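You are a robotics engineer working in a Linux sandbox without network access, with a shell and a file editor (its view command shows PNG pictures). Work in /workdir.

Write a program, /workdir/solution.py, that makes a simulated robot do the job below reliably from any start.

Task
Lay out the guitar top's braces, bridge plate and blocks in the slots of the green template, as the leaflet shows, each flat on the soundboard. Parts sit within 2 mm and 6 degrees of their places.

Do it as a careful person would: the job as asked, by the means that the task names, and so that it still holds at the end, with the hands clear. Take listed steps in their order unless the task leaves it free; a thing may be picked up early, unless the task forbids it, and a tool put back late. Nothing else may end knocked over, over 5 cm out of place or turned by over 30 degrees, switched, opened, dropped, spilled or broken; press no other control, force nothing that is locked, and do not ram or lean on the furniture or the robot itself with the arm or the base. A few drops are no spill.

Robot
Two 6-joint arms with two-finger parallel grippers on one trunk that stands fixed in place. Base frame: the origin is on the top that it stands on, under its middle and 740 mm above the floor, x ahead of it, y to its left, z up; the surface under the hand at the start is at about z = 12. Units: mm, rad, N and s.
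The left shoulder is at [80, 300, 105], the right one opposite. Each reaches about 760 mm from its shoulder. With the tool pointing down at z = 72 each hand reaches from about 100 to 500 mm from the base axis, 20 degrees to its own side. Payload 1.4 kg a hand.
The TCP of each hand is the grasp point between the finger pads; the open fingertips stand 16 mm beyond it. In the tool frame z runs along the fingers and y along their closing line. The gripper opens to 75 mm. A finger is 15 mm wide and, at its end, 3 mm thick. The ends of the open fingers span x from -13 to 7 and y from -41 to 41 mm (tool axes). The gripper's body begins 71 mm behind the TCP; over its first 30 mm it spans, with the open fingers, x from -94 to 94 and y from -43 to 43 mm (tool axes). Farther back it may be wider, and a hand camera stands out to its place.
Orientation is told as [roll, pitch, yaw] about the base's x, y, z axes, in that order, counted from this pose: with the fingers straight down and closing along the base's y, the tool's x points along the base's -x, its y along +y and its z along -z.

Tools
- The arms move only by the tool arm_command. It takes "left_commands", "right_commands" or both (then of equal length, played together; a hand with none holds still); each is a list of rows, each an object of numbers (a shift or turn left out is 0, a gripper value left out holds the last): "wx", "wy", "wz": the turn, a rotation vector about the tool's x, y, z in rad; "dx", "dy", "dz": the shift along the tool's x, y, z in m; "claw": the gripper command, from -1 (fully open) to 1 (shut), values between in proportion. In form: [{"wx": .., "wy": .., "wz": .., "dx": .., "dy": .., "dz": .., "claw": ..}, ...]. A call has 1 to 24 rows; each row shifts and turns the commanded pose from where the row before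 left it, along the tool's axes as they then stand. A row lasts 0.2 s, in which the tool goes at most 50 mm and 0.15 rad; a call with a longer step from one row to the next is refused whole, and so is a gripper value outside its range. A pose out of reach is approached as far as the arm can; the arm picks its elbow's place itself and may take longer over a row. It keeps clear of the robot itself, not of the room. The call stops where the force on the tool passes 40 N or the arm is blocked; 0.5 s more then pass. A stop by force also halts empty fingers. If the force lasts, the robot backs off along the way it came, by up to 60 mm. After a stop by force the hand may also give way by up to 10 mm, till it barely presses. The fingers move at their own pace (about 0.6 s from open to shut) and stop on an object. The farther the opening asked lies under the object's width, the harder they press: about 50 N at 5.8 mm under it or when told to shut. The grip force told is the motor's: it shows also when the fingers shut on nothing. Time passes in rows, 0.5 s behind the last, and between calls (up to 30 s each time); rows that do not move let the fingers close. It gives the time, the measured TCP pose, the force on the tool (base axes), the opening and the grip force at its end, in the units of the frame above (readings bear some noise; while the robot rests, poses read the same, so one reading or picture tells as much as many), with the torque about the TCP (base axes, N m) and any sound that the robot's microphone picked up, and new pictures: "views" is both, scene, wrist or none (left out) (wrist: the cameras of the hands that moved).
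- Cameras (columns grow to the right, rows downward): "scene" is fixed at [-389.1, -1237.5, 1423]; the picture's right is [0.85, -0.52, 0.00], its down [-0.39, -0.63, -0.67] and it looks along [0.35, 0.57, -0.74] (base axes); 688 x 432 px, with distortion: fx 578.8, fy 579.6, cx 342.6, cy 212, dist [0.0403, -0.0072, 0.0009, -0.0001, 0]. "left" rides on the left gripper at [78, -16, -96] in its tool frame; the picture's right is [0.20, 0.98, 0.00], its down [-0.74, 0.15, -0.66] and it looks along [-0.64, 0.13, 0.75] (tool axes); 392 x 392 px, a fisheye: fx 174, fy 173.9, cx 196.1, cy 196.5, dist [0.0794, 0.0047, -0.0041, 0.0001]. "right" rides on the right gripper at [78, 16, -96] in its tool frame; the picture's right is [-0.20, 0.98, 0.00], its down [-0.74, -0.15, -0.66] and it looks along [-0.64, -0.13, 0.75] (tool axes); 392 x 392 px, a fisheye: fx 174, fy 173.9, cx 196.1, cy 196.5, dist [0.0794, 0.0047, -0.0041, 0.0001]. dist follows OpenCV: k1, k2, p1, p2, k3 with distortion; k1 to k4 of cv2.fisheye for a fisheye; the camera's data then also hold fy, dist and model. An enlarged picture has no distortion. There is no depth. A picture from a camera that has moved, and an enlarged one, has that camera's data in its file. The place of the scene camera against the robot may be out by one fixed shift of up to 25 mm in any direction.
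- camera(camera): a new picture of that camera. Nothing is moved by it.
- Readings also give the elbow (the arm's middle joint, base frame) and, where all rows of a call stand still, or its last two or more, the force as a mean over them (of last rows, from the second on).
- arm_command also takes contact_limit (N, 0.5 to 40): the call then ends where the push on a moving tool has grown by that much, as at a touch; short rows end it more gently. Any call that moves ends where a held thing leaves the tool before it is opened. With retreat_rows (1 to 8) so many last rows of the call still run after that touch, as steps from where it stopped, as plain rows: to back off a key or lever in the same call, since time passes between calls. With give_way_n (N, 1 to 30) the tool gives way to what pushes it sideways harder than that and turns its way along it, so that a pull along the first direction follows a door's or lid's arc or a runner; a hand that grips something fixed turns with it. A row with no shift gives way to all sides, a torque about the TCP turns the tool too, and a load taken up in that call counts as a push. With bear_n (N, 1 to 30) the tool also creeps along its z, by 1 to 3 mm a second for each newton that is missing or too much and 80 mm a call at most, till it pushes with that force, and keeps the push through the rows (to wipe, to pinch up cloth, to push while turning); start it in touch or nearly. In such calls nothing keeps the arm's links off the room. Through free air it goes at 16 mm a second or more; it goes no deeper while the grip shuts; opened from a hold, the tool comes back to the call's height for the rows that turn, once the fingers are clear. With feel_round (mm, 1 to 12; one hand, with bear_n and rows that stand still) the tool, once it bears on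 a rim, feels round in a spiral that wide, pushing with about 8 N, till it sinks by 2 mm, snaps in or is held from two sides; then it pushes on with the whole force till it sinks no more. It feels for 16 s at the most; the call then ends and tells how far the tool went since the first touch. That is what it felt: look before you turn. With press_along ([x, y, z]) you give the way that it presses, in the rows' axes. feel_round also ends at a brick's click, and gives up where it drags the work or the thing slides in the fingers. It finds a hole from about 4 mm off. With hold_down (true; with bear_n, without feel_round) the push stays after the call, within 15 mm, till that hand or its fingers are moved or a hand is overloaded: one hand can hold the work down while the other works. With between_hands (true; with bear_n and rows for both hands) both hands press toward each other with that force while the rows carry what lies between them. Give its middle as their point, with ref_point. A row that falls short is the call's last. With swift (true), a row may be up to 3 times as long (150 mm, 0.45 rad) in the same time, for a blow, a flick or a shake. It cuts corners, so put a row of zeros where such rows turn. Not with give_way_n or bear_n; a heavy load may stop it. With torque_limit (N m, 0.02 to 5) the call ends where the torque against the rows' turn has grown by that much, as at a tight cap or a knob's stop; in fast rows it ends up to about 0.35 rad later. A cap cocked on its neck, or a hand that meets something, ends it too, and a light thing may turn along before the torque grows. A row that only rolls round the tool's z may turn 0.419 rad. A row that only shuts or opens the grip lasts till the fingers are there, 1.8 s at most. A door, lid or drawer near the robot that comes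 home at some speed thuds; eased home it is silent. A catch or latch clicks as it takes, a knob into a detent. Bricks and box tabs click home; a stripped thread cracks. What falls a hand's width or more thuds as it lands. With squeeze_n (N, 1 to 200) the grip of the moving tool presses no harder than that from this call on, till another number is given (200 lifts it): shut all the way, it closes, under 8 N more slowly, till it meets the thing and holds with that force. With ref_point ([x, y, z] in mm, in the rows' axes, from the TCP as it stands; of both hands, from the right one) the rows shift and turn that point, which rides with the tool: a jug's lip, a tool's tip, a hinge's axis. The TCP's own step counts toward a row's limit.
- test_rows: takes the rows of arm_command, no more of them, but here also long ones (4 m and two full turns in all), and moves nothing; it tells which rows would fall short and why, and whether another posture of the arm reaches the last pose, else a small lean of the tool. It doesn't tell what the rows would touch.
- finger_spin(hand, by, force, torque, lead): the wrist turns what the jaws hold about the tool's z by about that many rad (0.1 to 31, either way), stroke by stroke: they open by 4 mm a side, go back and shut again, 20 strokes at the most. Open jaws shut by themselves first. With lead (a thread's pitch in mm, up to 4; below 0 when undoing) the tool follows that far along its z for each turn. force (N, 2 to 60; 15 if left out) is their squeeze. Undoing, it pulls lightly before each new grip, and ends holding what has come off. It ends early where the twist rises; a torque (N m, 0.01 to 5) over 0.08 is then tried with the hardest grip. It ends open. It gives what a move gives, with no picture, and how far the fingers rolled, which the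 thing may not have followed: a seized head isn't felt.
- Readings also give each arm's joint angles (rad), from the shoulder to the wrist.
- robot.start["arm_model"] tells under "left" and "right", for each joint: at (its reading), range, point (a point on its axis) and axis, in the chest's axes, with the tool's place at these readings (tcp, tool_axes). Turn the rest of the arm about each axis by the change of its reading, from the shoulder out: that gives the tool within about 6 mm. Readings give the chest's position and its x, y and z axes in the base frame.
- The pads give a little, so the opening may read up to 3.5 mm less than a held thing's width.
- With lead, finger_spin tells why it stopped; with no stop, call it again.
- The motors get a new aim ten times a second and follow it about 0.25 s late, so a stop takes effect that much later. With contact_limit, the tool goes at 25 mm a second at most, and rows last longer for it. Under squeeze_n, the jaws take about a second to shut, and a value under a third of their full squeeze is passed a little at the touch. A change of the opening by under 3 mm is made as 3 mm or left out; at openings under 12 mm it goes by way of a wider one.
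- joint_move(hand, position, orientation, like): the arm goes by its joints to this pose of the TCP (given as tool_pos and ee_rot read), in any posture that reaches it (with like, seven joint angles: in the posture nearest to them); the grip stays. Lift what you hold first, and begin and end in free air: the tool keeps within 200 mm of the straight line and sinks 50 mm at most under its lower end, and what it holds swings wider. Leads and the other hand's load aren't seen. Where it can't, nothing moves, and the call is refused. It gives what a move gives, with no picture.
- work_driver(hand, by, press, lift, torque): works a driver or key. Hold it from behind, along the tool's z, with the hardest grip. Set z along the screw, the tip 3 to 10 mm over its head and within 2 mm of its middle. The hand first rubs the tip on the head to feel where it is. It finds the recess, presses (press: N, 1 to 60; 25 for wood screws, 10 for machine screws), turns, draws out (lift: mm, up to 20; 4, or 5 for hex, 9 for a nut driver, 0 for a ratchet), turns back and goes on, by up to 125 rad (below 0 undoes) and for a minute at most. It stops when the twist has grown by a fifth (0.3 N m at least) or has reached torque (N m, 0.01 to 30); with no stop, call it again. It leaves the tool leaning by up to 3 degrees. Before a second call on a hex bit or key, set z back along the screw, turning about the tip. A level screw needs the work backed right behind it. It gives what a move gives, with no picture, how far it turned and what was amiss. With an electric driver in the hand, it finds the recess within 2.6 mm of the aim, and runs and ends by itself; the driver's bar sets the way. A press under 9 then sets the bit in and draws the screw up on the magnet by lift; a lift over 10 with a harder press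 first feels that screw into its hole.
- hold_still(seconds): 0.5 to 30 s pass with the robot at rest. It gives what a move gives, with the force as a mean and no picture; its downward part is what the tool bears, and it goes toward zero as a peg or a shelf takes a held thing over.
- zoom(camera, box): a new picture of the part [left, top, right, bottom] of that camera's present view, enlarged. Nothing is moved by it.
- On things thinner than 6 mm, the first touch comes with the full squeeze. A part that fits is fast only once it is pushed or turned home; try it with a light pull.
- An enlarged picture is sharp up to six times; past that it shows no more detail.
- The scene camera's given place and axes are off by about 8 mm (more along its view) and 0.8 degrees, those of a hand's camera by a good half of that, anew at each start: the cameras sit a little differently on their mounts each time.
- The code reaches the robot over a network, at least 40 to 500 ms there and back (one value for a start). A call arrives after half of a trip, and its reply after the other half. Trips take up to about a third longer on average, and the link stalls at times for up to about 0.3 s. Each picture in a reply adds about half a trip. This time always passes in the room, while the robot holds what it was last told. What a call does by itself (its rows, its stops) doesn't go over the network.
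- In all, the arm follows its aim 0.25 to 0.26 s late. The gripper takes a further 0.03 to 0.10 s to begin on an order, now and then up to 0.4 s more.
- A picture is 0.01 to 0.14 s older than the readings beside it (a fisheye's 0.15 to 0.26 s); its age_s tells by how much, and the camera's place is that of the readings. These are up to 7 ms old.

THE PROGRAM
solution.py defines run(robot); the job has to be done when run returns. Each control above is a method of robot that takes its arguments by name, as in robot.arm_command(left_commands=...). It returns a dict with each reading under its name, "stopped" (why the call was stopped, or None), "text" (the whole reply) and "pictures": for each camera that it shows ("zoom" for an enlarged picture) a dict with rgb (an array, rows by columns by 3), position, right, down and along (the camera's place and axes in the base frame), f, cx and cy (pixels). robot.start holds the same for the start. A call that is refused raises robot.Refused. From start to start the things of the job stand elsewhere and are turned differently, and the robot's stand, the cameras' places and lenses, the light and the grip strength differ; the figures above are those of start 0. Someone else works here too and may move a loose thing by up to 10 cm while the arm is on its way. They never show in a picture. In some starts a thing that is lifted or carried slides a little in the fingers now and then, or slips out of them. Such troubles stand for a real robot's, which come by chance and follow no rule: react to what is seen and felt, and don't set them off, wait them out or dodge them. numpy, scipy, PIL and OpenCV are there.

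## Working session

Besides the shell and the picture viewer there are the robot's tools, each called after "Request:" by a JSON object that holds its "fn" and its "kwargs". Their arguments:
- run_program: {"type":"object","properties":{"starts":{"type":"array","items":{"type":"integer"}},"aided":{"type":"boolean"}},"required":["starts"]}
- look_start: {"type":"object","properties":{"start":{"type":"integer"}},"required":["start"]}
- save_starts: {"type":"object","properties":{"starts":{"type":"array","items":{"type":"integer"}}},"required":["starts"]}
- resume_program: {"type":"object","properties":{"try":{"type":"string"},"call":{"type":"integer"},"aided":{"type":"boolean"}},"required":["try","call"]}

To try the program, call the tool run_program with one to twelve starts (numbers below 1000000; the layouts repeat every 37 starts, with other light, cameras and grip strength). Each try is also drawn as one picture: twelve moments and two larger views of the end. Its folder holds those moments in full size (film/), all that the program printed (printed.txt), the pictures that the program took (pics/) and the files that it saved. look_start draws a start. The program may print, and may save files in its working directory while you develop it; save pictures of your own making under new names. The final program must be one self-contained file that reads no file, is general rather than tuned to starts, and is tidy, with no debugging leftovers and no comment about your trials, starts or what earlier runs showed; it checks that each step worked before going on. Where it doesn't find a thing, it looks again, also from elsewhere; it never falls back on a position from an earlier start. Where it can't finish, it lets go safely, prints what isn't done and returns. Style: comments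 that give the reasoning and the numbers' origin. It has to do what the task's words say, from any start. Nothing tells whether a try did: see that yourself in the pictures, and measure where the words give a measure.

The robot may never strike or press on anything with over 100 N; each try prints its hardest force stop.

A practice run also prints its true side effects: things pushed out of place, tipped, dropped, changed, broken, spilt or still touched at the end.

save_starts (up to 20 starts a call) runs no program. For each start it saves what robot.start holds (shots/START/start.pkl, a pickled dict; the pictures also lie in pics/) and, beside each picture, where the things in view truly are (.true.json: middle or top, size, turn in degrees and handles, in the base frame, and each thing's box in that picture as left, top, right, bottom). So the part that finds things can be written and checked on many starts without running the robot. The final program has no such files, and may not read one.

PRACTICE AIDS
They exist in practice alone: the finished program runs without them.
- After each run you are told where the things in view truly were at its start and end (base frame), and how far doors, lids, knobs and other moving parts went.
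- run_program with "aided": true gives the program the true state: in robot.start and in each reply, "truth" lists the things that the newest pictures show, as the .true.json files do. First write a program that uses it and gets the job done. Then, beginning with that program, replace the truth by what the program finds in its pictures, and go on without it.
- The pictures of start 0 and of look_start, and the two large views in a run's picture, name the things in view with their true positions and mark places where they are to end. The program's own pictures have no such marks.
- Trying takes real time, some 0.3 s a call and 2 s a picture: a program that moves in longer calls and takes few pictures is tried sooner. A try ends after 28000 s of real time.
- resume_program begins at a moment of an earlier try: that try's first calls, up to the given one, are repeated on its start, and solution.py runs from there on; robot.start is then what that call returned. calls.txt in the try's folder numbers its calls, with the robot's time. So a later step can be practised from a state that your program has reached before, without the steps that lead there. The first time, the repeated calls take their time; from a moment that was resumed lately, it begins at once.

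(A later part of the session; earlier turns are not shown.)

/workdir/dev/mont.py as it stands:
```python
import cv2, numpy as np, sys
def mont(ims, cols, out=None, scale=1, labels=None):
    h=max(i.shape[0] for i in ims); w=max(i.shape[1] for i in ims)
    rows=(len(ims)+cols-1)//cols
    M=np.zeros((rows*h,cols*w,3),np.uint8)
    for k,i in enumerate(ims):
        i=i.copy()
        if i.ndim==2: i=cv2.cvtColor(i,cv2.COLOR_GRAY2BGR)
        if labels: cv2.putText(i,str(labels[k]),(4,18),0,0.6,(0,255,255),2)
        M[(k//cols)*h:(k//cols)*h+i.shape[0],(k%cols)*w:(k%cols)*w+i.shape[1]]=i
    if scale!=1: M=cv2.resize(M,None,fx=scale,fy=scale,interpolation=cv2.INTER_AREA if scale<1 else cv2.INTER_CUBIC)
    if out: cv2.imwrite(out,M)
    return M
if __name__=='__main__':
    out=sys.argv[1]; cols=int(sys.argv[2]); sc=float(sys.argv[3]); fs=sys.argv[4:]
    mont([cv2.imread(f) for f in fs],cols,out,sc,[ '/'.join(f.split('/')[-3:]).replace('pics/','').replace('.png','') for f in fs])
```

View /workdir/view/a.png

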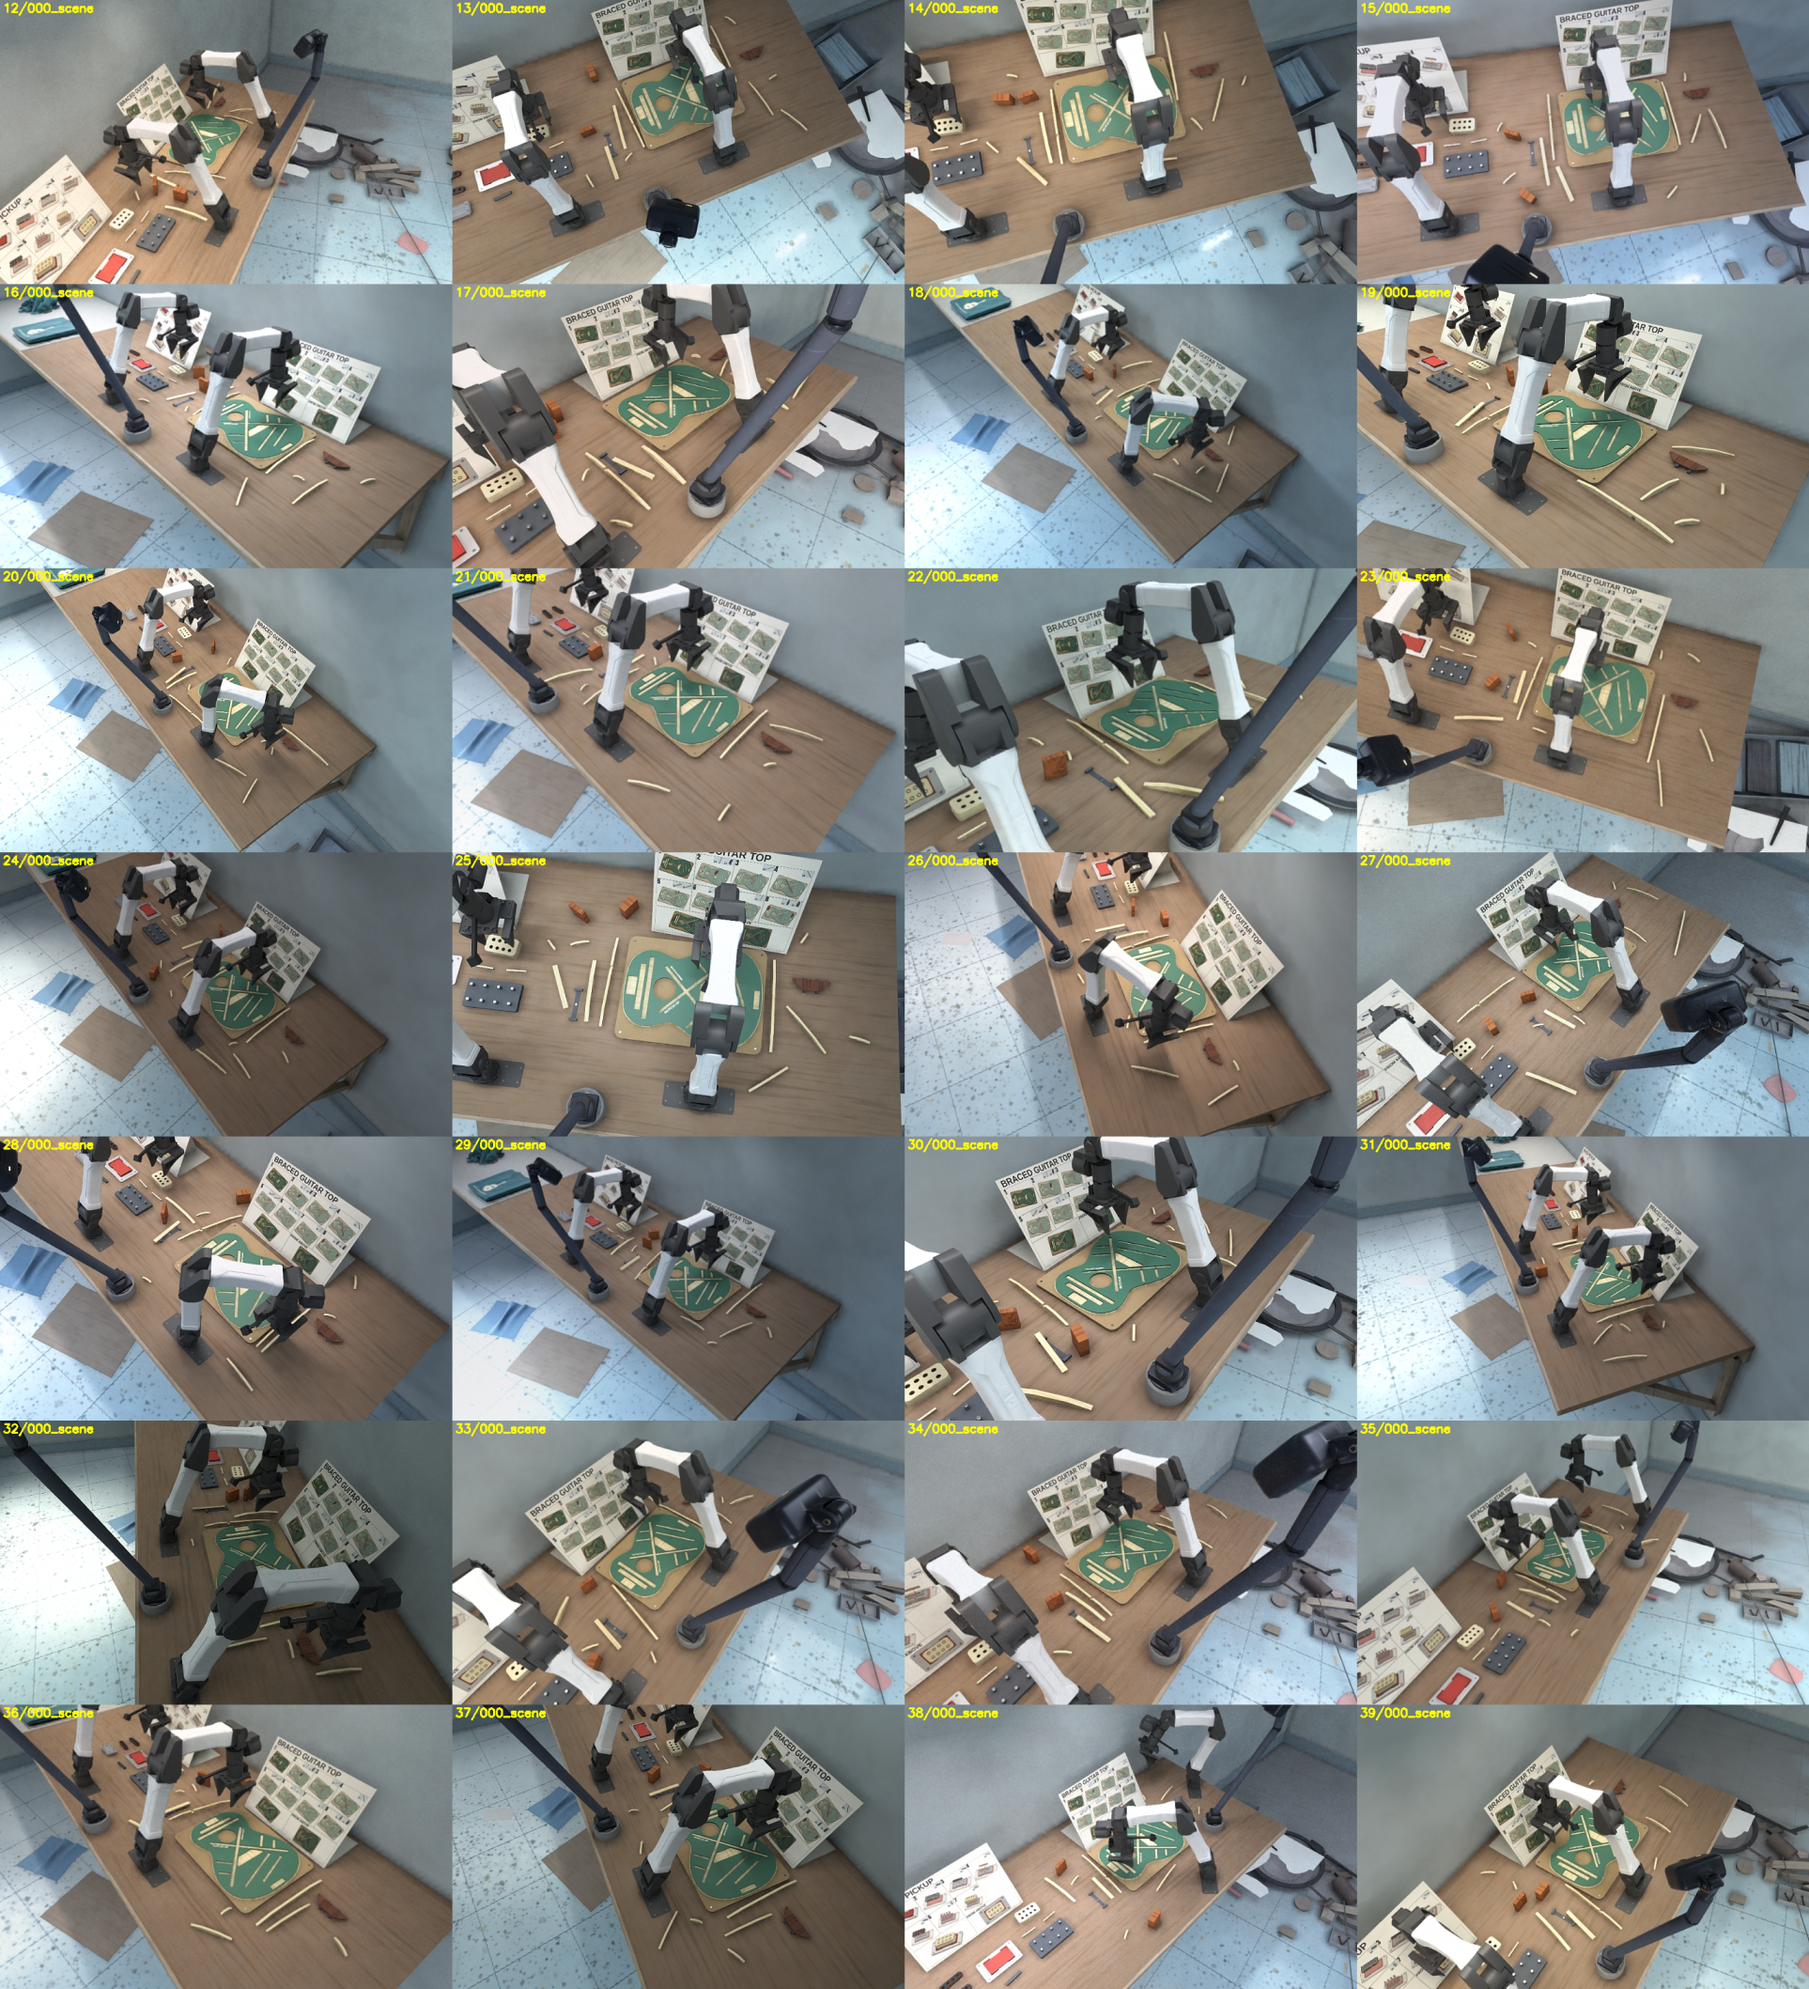

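```bash
cd /workdir; cat > dev/layouts.py <<'E'
import json,glob,pickle,numpy as np,cv2
from mont import mont
def truth(s):
    T={}
    for c in ['scene','left','right']:
        j=json.load(open(f'/workdir/shots/{s}/pics/000_{c}.true.json'))
        for t in j['things']:
            T[(t['name'],tuple(t['centre']))]=t
    return list(T.values())
if __name__=='__main__':
  ims=[]
  for s in range(37):
    im=np.full((250,380,3),255,np.uint8)
    P=lambda x,y:(int(180-y/4.2),int(225-x/4.2))
    for y in(300,-300):
        cv2.circle(im,P(60,y),12,(0,0,0),1); cv2.circle(im,P(60,y),int(500/4.2),(200,200,200),1)
    cv2.circle(im,P(0,0),10,(0,0,0),1)
    for t in truth(s):
        a=np.radians(t['yaw']); u=np.array([np.cos(a),np.sin(a)]);v=np.array([-u[1],u[0]]);c=np.array(t['centre'][:2])
        pts=[P(*(c+i*u*t['size'][0]/2+j*v*t['size'][1]/2)) for i,j in((1,1),(1,-1),(-1,-1),(-1,1))]
        n=t['name']
        col={'lower cross brace':(255,0,0),'upper cross brace':(0,0,255),'transverse bar':(0,150,0),'flat brace':(200,0,200),'bridge plate':(0,60,120),'neck block':(0,128,255),'end block':(0,200,255)}.get(n,(0,0,0) if ('brace' in n or 'bar' in n) else (170,170,170))
        cv2.polylines(im,[np.array(pts)],True,col,1)
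    ims.append(im)
  mont(ims,5,'/workdir/view/a.png',1,list(range(37)))
  for s in range(37):
    print(s,[(t['name'][:9],t['tilt'],t['foot_top_z']) for t in truth(s) if (t['tilt'] or t['foot_top_z'][0]>0) and t['name']!='pole piece'], [(t['centre'],t['yaw']) for t in truth(s) if t['name']=='bridge plate'])
E
cd dev; python3 layouts.py
```

```text
0 [('flat brac', 4, [0.0, 17.0]), ('bridge pl', 0, [8.0, 12.0])] [([421.0, -596.0, 10.0], 3.0)]
1 [('bridge pl', 0, [8.0, 12.0])] [([160.0, -155.0, 10.0], -39.0)]
2 [('flat brac', 5, [0.0, 19.0]), ('bridge pl', 0, [8.0, 12.0])] [([375.0, -750.0, 10.0], 3.0)]
3 [('bridge pl', 0, [8.0, 12.0])] [([419.0, -597.0, 10.0], 0.0)]
4 [('flat brac', 42, [0.0, 14.0]), ('bridge pl', 0, [8.0, 12.0])] [([369.0, -547.0, 10.0], 0.0)]
5 [('bridge pl', 0, [8.0, 12.0])] [([419.0, -697.0, 10.0], 0.0)]
6 [('flat brac', 4, [0.0, 16.0]), ('bridge pl', 0, [8.0, 12.0])] [([419.0, -597.0, 10.0], 0.0)]
7 [('bridge pl', 0, [8.0, 12.0])] [([419.0, -697.0, 10.0], 0.0)]
8 [('bridge pl', 0, [8.0, 12.0])] [([419.0, -597.0, 10.0], 0.0)]
9 [('bridge pl', 0, [8.0, 12.0])] [([419.0, -497.0, 10.0], 0.0)]
10 [('flat brac', 0, [8.0, 15.0]), ('bridge pl', 0, [8.0, 12.0])] [([419.0, -597.0, 10.0], 0.0)]
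11 [('bridge pl', 0, [8.0, 12.0])] [([421.0, -597.0, 10.0], -4.0)]
12 [('bridge pl', 0, [8.0, 12.0])] [([419.0, -497.0, 10.0], 0.0)]
13 [('bridge pl', 0, [8.0, 12.0])] [([419.0, -597.0, 10.0], 0.0)]
14 [('flat brac', 41, [0.0, 14.0]), ('bridge pl', 0, [8.0, 12.0])] [([419.0, -597.0, 10.0], 0.0)]
15 [('bridge pl', 0, [8.0, 12.0])] [([419.0, -697.0, 10.0], 0.0)]
16 [('bridge pl', 0, [8.0, 12.0])] [([422.0, -594.0, 10.0], -2.0)]
17 [('flat brac', 2, [0.0, 8.0]), ('bridge pl', 0, [8.0, 12.0])] [([421.0, -598.0, 10.0], 5.0)]
18 [('bridge pl', 0, [8.0, 12.0])] [([419.0, -497.0, 10.0], 0.0)]
19 [('flat brac', 4, [0.0, 17.0]), ('bridge pl', 0, [8.0, 12.0])] [([424.0, -594.0, 10.0], -2.0)]
20 [('flat brac', 5, [0.0, 20.0]), ('bridge pl', 0, [8.0, 12.0])] [([369.0, -547.0, 10.0], 0.0)]
21 [('bridge pl', 0, [8.0, 12.0])] [([419.0, -697.0, 10.0], 0.0)]
22 [('flat brac', 4, [0.0, 16.0]), ('bridge pl', 0, [8.0, 12.0])] [([419.0, -697.0, 10.0], 0.0)]
23 [('bridge pl', 0, [8.0, 12.0])] [([419.0, -697.0, 10.0], 0.0)]
24 [('bridge pl', 0, [8.0, 12.0])] [([419.0, -597.0, 10.0], 0.0)]
25 [('bridge pl', 0, [8.0, 12.0])] [([419.0, -597.0, 10.0], 0.0)]
26 [('bridge pl', 0, [8.0, 12.0])] [([419.0, -597.0, 10.0], 0.0)]
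27 [('short fin', 0, [2.0, 14.0]), ('bridge pl', 0, [8.0, 12.0])] [([419.0, -697.0, 10.0], 0.0)]
28 [('flat brac', 4, [0.0, 17.0]), ('bridge pl', 0, [8.0, 12.0])] [([419.0, -597.0, 10.0], 0.0)]
29 [('flat brac', 39, [0.0, 14.0]), ('bridge pl', 0, [8.0, 12.0])] [([419.0, -597.0, 10.0], 0.0)]
30 [('flat brac', 4, [0.0, 16.0]), ('bridge pl', 0, [8.0, 12.0])] [([419.0, -597.0, 10.0], 0.0)]
31 [('flat brac', 0, [8.0, 15.0]), ('bridge pl', 0, [8.0, 12.0])] [([419.0, -397.0, 10.0], 0.0)]
32 [('flat brac', 43, [0.0, 14.0]), ('bridge pl', 0, [8.0, 12.0])] [([419.0, -247.0, 10.0], 0.0)]
33 [('bridge pl', 0, [8.0, 12.0])] [([369.0, -547.0, 10.0], 0.0)]
34 [('flat brac', 6, [0.0, 20.0]), ('bridge pl', 0, [8.0, 12.0])] [([424.0, -597.0, 10.0], 0.0)]
35 [('bridge pl', 0, [8.0, 12.0])] [([369.0, -247.0, 10.0], 0.0)]
36 [('flat brac', 0, [8.0, 15.0]), ('bridge pl', 0, [8.0, 12.0])] [([419.0, -797.0, 10.0], 0.0)]
```

View /workdir/view/a.png

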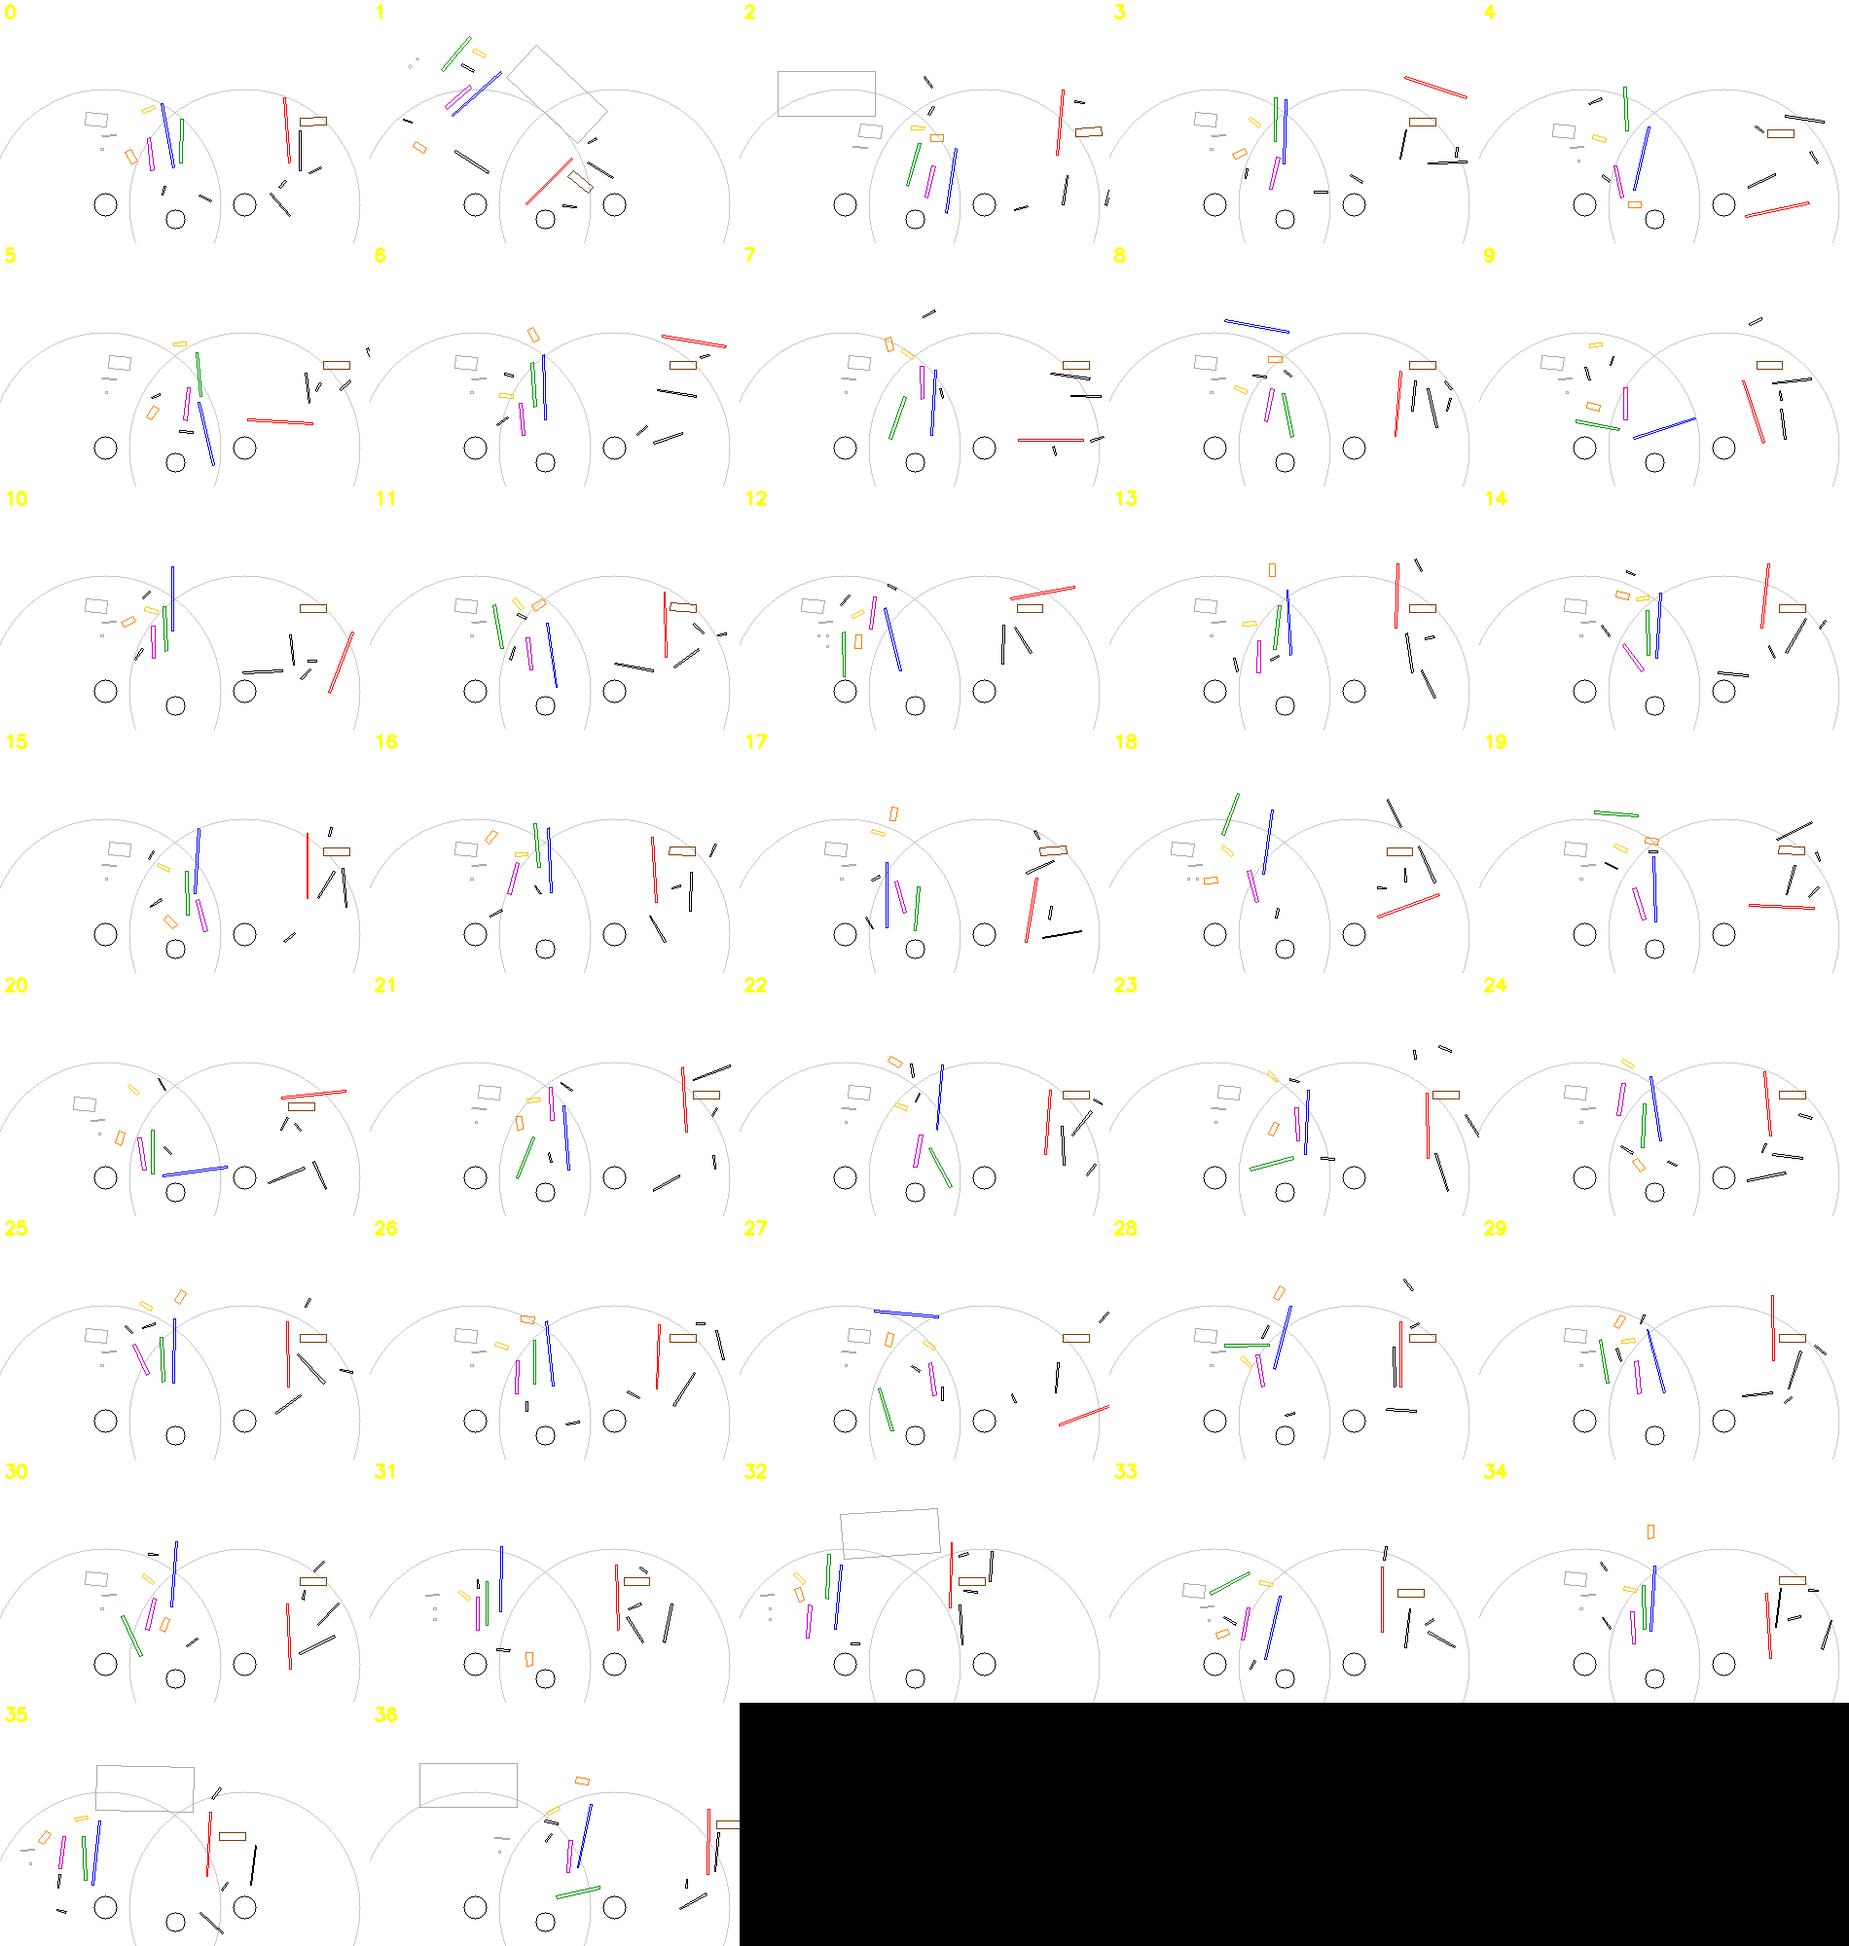

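```bash
cd /workdir; cat > solution.py <<'E'
import numpy as np, cv2, pickle, time
def run(robot):
    print([m for m in dir(robot) if not m.startswith('__')])
    print(robot.start.get('truth'))
    out={}
    for name,box in dict(leaf=[180,30,390,240],l1=[185,60,300,175],l2=[250,30,365,145],l3=[210,120,325,235],l4=[270,90,385,205],tmpl=[260,130,470,290],bp=[400,110,460,170],stand=[270,220,400,330],blk=[260,300,330,380],cb=[340,260,480,330]).items():
        t=time.time()
        r=robot.zoom(camera='scene',box=box)
        p=r['pictures']['zoom']; out[name]=p
        print(name,time.time()-t,{k:(v if k!='rgb' else v.shape) for k,v in p.items()})
    print(r['text'], r.keys())
    r=robot.zoom(camera='left',box=[0,0,392,392]); p=r['pictures']['zoom'];print({k:(v if k!='rgb' else v.shape) for k,v in p.items()})
    r=robot.zoom(camera='left',box=[100,100,292,292]); p=r['pictures']['zoom'];print({k:(v if k!='rgb' else v.shape) for k,v in p.items()})
    r=robot.zoom(camera='left',box=[0,100,100,200]); p=r['pictures']['zoom'];print({k:(v if k!='rgb' else v.shape) for k,v in p.items()})
    r=robot.camera(camera='left'); p=r['pictures']['left'];print({k:(v if k!='rgb' else v.shape) for k,v in p.items()})
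    print(r['text'], r.keys())
    r=robot.test_rows(left_commands=[dict(dx=-0.1),dict(dx=-0.1),dict(dx=-0.1)]); print(r)
    r=robot.arm_command(left_commands=[dict(dz=-0.02),{},{}]); print(r)
E
```

```text
(no output)
```

Request:
{"fn": "run_program", "kwargs": {"starts": [5], "aided": true}}

```text
start 5: the program ran to its end; ended at 7 s after 16 calls; force stops 0; side effects: none; picture: runs/004_start5/film.png
truly, at the start (base frame, mm): lower cross brace middle [123.0, -135.0, 8.0], turned 13.0 degrees; upper cross brace middle [174.0, -453.0, 8.0], turned 86.0 degrees; transverse bar middle [377.0, -103.0, 8.0], turned 5.0 degrees; flat brace middle [251.0, -51.0, 3.0], turned -6.0 degrees; long tone bar middle [411.0, -860.0, 7.0], turned 21.0 degrees; short tone bar middle [321.0, -573.0, 7.0], turned 6.0 degrees; long finger brace middle [129.0, -48.0, 6.0], turned -94.0 degrees; short finger brace middle [284.0, 83.0, 6.0], turned 111.0 degrees; long finger brace middle [332.0, -735.0, 6.0], turned -50.0 degrees; short finger brace middle [323.0, -618.0, 6.0], turned 151.0 degrees; bridge plate middle [419.0, -697.0, 10.0], turned 0.0 degrees; neck block middle [212.0, 97.0, 29.0], turned -123.0 degrees; end block middle [509.0, -22.0, 33.0], turned 2.0 degrees; pickup cover middle [429.0, 240.0, 12.0], turned -95.0 degrees; maple spacer middle [359.0, 285.0, 5.0], turned -93.0 degrees; pole piece middle [299.0, 295.0, 19.0], turned -90.0 degrees
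truly, at the end (base frame, mm): lower cross brace middle [123.0, -135.0, 8.0], turned 13.0 degrees; upper cross brace middle [174.0, -453.0, 8.0], turned 86.0 degrees; transverse bar middle [377.0, -103.0, 8.0], turned 5.0 degrees; flat brace middle [251.0, -51.0, 3.0], turned -6.0 degrees; long tone bar middle [411.0, -860.0, 7.0], turned 21.0 degrees; short tone bar middle [321.0, -573.0, 7.0], turned 6.0 degrees; long finger brace middle [129.0, -48.0, 6.0], turned -94.0 degrees; short finger brace middle [284.0, 83.0, 6.0], turned 111.0 degrees; long finger brace middle [332.0, -735.0, 6.0], turned -50.0 degrees; short finger brace middle [323.0, -618.0, 6.0], turned 151.0 degrees; bridge plate middle [419.0, -697.0, 10.0], turned 0.0 degrees; neck block middle [212.0, 97.0, 29.0], turned -123.0 degrees; end block middle [509.0, -22.0, 33.0], turned 2.0 degrees; pickup cover middle [429.0, 240.0, 12.0], turned -95.0 degrees; maple spacer middle [359.0, 285.0, 5.0], turned -93.0 degrees; pole piece middle [299.0, 295.0, 19.0], turned -90.0 degrees
[-1.367, 0.291, 0.0, 1.466, 1.374, 1.573, -1.358], 'right_elbow': [80.2, -394.0, 357.9], "left joints allow a turn about the tool's z of": [2.094, -2.094], 'chest position': [0.1, -0.1, 105.1], 'chest axes': [[1.0, 0.0, 0.0], [0.0, 1.0, 0.0], [0.0, 0.0, 1.0]], 'truth': [{'name': 'lower cross brace', 'centre': [123.0, -135.0, 8.0], 'size': [280.0, 8.0, 16.0], 'yaw': 13.0, 'tilt': 0, 'foot_top_z': [0.0, 16.0]}, {'name': 'upper cross brace', 'centre': [174.0, -453.0, 8.0], 'size': [280.0, 8.0, 16.0], 'yaw': 86.0, 'tilt': 0, 'foot_top_z': [0.0, 16.0]}, {'name': 'transverse bar', 'centre': [377.0, -103.0, 8.0], 'size': [190.0, 12.0, 16.0], 'yaw': 5.0, 'tilt': 0, 'foot_top_z': [0.0, 16.0]}, {'name': 'flat brace', 'centre': [251.0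, -51.0, 3.0], 'size': [140.0, 15.0, 6.0], 'yaw': -6.0, 'tilt': 0, 'foot_top_z': [0.0, 7.0]}, {'name': 'long tone bar', 'centre': [411.0, -860.0, 7.0], 'size': [170.0, 7.0, 14.0], 'yaw': 21.0, 'tilt': 0, 'foot_top_z': [0.0, 14.0]}, {'name': 'short tone bar', 'centre': [321.0, -573.0, 7.0], 'size': [130.0, 7.0, 14.0], 'yaw': 6.0, 'tilt': 0, 'foot_top_z': [0.0, 14.0]}, {'name': 'long finger brace', 'centre': [129.0, -48.0, 6.0], 'size': [58.0, 7.0, 12.0], 'yaw': -94.0, 'tilt': 0, 'foot_top_z': [0.0, 12.0]}, {'name': 'short finger brace', 'centre': [284.0, 83.0, 6.0], 'size': [40.0, 7.0, 12.0], 'yaw': 111.0, 'tilt': 0, 'foot_top_z': [0.0, 12.0]}, {'name': 'long finger brace', 'centre': [332.0, -735.0, 6.0], 'size': [58.0, 7.0, 12.0], 'yaw': -50.0, 'tilt': 0, 'foot_top_z': [0.0, 12.0]}, {'name': 'short finger brace', 'centre': [323.0, -618.0, 6.0], 'size': [40.0, 7.0, 12.0], 'yaw': 151.0, 'tilt': 0, 'foot_top_z': [0.0, 12.0]}, {'name': 'bridge plate', 'centre': [419.0, -697.0, 10.0], 'size': [34.0, 112.0, 4.0], 'yaw': 0.0, 'tilt': 0, 'foot_top_z': [8.0, 12.0]}, {'name': 'neck block', 'centre': [212.0, 97.0, 29.0], 'size': [26.0, 56.0, 58.0], 'yaw': -123.0, 'tilt': 0, 'foot_top_z': [0.0, 58.0]}, {'name': 'end block', 'centre': [509.0, -22.0, 33.0], 'size': [15.0, 56.0, 66.0], 'yaw': 2.0, 'tilt': 0, 'foot_top_z': [0.0, 66.0]}, {'name': 'pickup cover', 'centre': [429.0, 240.0, 12.0], 'size': [95.0, 53.0, 23.0], 'yaw': -95.0, 'tilt': 0, 'foot_top_z': [0.0, 23.0]}, {'name': 'maple spacer', 'centre': [359.0, 285.0, 5.0], 'size': [60.0, 5.0, 9.0], 'yaw': -93.0, 'tilt': 0, 'foot_top_z': [0.0, 9.0]}, {'name': 'pole piece', 'centre': [299.0, 295.0, 19.0], 'size': [10.0, 9.0, 21.0], 'yaw': -90.0, 'tilt': 0, 'foot_top_z': [8.0, 29.0]}], 'pictures': {}}
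```

```bash
cd /workdir; ls runs/004_start5 runs/004_start5/*/; cut -c1-600 runs/004_start5/printed.txt | grep -v "^left_\|^right_"; cat runs/004_start5/calls.txt
```

```text
runs/004_start5:
calls.txt
film
film.png
pics
printed.txt
solution.py

runs/004_start5/film/:
00_0s.png
01_0s.png
02_0s.png
03_5s.png
04_5s.png
05_5s.png
06_5s.png
07_5s.png
08_5s.png
09_7s.png
10_7s.png
11_7s.png

runs/004_start5/pics/:
000_left.json
000_left.png
000_right.json
000_right.png
000_scene.json
000_scene.png
001_zoom.json
001_zoom.png
002_zoom.json
002_zoom.png
003_zoom.json
003_zoom.png
004_zoom.json
004_zoom.png
005_zoom.json
005_zoom.png
006_zoom.json
006_zoom.png
007_zoom.json
007_zoom.png
008_zoom.json
008_zoom.png
009_zoom.json
009_zoom.png
010_zoom.json
010_zoom.png
011_zoom.json
011_zoom.png
012_zoom.json
012_zoom.png
013_zoom.json
013_zoom.png
015_left.json
015_left.png
['Refused', '_answer', '_n', 'start']
[{'name': 'lower cross brace', 'centre': [123.0, -135.0, 8.0], 'size': [280.0, 8.0, 16.0], 'yaw': 13.0, 'tilt': 0, 'foot_top_z': [0.0, 16.0]}, {'name': 'upper cross brace', 'centre': [174.0, -453.0, 8.0], 'size': [280.0, 8.0, 16.0], 'yaw': 86.0, 'tilt': 0, 'foot_top_z': [0.0, 16.0]}, {'name': 'transverse bar', 'centre': [377.0, -103.0, 8.0], 'size': [190.0, 12.0, 16.0], 'yaw': 5.0, 'tilt': 0, 'foot_top_z': [0.0, 16.0]}, {'name': 'flat brace', 'centre': [251.0, -51.0, 3.0], 'size': [140.0, 15.0, 6.0], 'yaw': -6.0, 'tilt': 0, 'foot_top_z': [0.0, 7.0]}, {'name': 'long tone bar', 'centre': [411.0,
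leaf 0.5746824741363525 {'position': array([-214.7,  554.2,  730. ]), 'right': array([-0.8128, -0.5825,  0.    ]), 'down': array([-0.3244,  0.4527, -0.8306]), 'along': array([ 0.4838, -0.6751, -0.5569]), 'f': 1199.1, 'cx': 462.7, 'cy': 375.2, 'age_s': 0.039, 'rgb': (433, 688, 3)}
l1 0.5678548812866211 {'position': array([-214.7,  554.2,  730. ]), 'right': array([-0.8128, -0.5825,  0.    ]), 'down': array([-0.3244,  0.4527, -0.8306]), 'along': array([ 0.4838, -0.6751, -0.5569]), 'f': 2189.0, 'cx': 721.5, 'cy': 572.6, 'age_s': 0.048, 'rgb': (433, 688, 3)}
l2 0.5113613605499268 {'position': array([-214.7,  554.2,  730. ]), 'right': array([-0.8128, -0.5825,  0.    ]), 'down': array([-0.3244,  0.4527, -0.8306]), 'along': array([ 0.4838, -0.6751, -0.5569]), 'f': 2192.0, 'cx': 476.6, 'cy': 686.3, 'age_s': 0.023, 'rgb': (433, 688, 3)}
l3 0.5739984512329102 {'position': array([-214.7,  554.2,  730. ]), 'right': array([-0.8128, -0.5825,  0.    ]), 'down': array([-0.3244,  0.4527, -0.8306]), 'along': array([ 0.4838, -0.6751, -0.5569]), 'f': 2184.4, 'cx': 626.7, 'cy': 346.4, 'age_s': 0.029, 'rgb': (433, 688, 3)}
l4 0.5238771438598633 {'position': array([-214.7,  554.2,  730. ]), 'right': array([-0.8128, -0.5825,  0.    ]), 'down': array([-0.3244,  0.4527, -0.8306]), 'along': array([ 0.4838, -0.6751, -0.5569]), 'f': 2185.9, 'cx': 400.9, 'cy': 459.5, 'age_s': 0.024, 'rgb': (433, 688, 3)}
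tmpl 0.5373926162719727 {'position': array([-214.7,  554.2,  730. ]), 'right': array([-0.8128, -0.5825,  0.    ]), 'down': array([-0.3244,  0.4527, -0.8306]), 'along': array([ 0.4838, -0.6751, -0.5569]), 'f': 1570.5, 'cx': 283.4, 'cy': 222.0, 'age_s': 0.033, 'rgb': (433, 688, 3)}
bp 0.550696611404419 {'position': array([-214.7,  554.2,  730. ]), 'right': array([-0.8128, -0.5825,  0.    ]), 'down': array([-0.3244,  0.4527, -0.8306]), 'along': array([ 0.4838, -0.6751, -0.5569]), 'f': 4189.4, 'cx': -287.8, 'cy': 736.2, 'age_s': 0.042, 'rgb': (433, 688, 3)}
stand 0.5167739391326904 {'position': array([-214.7,  554.2,  730. ]), 'right': array([-0.8128, -0.5825,  0.    ]), 'down': array([-0.3244,  0.4527, -0.8306]), 'along': array([ 0.4838, -0.6751, -0.5569]), 'f': 2287.1, 'cx': 374.0, 'cy': -31.6, 'age_s': 0.051, 'rgb': (433, 688, 3)}
blk 0.5041666030883789 {'position': array([-214.7,  554.2,  730. ]), 'right': array([-0.8128, -0.5825,  0.    ]), 'down': array([-0.3244,  0.4527, -0.8306]), 'along': array([ 0.4838, -0.6751, -0.5569]), 'f': 3160.2, 'cx': 603.2, 'cy': -479.0, 'age_s': 0.046, 'rgb': (433, 688, 3)}
cb 0.5117621421813965 {'position': array([-214.7,  554.2,  730. ]), 'right': array([-0.8128, -0.5825,  0.    ]), 'down': array([-0.3244,  0.4527, -0.8306]), 'along': array([ 0.4838, -0.6751, -0.5569]), 'f': 2852.7, 'cx': 12.6, 'cy': -191.1, 'age_s': 0.022, 'rgb': (433, 688, 3)}
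4.93 times; it has an f, cx and cy of its own dict_keys(['stopped', 'text', '4.93 times; it has an f, cx and cy of its own', 'truth', 'pictures'])
{'position': array([320.6, 280.6, 225.9]), 'right': array([-0.2129,  0.9771, -0.0079]), 'down': array([0.7313, 0.1647, 0.6618]), 'along': array([ 0.6479,  0.1351, -0.7496]), 'f': 91.4, 'cx': 195.8, 'cy': 195.8, 'age_s': 0.226, 'rgb': (392, 392, 3)}
{'position': array([320.6, 280.6, 225.9]), 'right': array([-0.2129,  0.9771, -0.0079]), 'down': array([0.7313, 0.1647, 0.6618]), 'along': array([ 0.6479,  0.1351, -0.7496]), 'f': 299.2, 'cx': 196.1, 'cy': 197.0, 'age_s': 0.235, 'rgb': (392, 392, 3)}
{'position': array([320.6, 280.6, 225.9]), 'right': array([-0.2129,  0.9771, -0.0079]), 'down': array([0.7313, 0.1647, 0.6618]), 'along': array([ 0.6479,  0.1351, -0.7496]), 'f': 180.3, 'cx': 386.4, 'cy': 386.4, 'age_s': 0.234, 'rgb': (392, 392, 3)}
{'position': array([320.6, 280.6, 225.9]), 'right': array([-0.2129,  0.9771, -0.0079]), 'down': array([0.7313, 0.1647, 0.6618]), 'along': array([ 0.6479,  0.1351, -0.7496]), 'f': 174.0, 'cx': 196.1, 'cy': 196.5, 'fy': 173.9, 'dist': array([ 0.0794,  0.0047, -0.0041,  0.0001]), 'model': 'fisheye', 'age_s': 0.233, 'rgb': (392, 392, 3)}
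taken dict_keys(['stopped', 'text', 'taken', 'truth', 'pictures'])
{'stopped': None, 'text': 'left hand would fall short: row 1, 2, 3 (row 1: joint 4 at its end (1 is at the shoulder); short by 58.0 mm and 0.0 rad; no clear posture reaches the last pose from here)', 'left hand would fall short': 'row 1, 2, 3 (row 1: joint 4 at its end (1 is at the shoulder); short by 58.0 mm and 0.0 rad; no clear posture reaches the last pose from here)', 'truth': [{'name': 'lower cross brace', 'centre': [123.0, -135.0, 8.0], 'size': [280.0, 8.0, 16.0], 'yaw': 13.0, 'tilt': 0, 'foot_top_z': [0.0, 16.0]}, {'name': 'upper cross brace', 'centre': [174.0, -453.0, 8.0], 'size': [2
{'stopped': None, 'text': "clock: 7.3\nleft_tool_pos: [400.8, 297.2, 150.1]\nleft_ee_rot: [-0.007, -0.016, 0.011]\nleft_ft_force: [-5.3, -0.5, -3.7]\nleft_mean force: [-5.68, -0.35, -2.4]\nleft_torque: [-0.04, -0.06, 0.0]\nleft_width: 75.0\nleft_grip_force: 0.1\nleft_joint angles: [0.003, 0.443, 0.0, 1.176, 1.506, 1.564, 0.014]\nleft_elbow: [193.2, 300.0, 343.1]\nright_tool_pos: [86.8, -642.4, 131.1]\nright_ee_rot: [-0.011, 0.0, -0.009]\nright_ft_force: [0.4, 0.5, 0.2]\nright_mean force: [-0.13, -0.21, 0.24]\nright_torque: [-0.01, 0.01, 0.03]\nright_width: 75.0\nright_grip_force: 0.1\nright_jo
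1 0.1 s zoom
2 0.6 s zoom
3 1.0 s zoom
4 1.4 s zoom
5 1.8 s zoom
6 2.2 s zoom
7 2.7 s zoom
8 3.1 s zoom
9 3.5 s zoom
10 3.9 s zoom
11 4.3 s zoom
12 4.7 s zoom
13 5.1 s zoom
14 5.5 s camera
15 6.0 s test_rows
16 7.3 s arm_command
```

```bash
cd /workdir; python3 dev/mont.py view/a.png 2 1.2 runs/004_start5/pics/00{2,3,4,5}_zoom.png;  python3 dev/mont.py view/b.png 2 1 runs/004_start5/pics/00{1,6,7,8,9}_zoom.png runs/004_start5/pics/010_zoom.png
```

```text
(no output)
```

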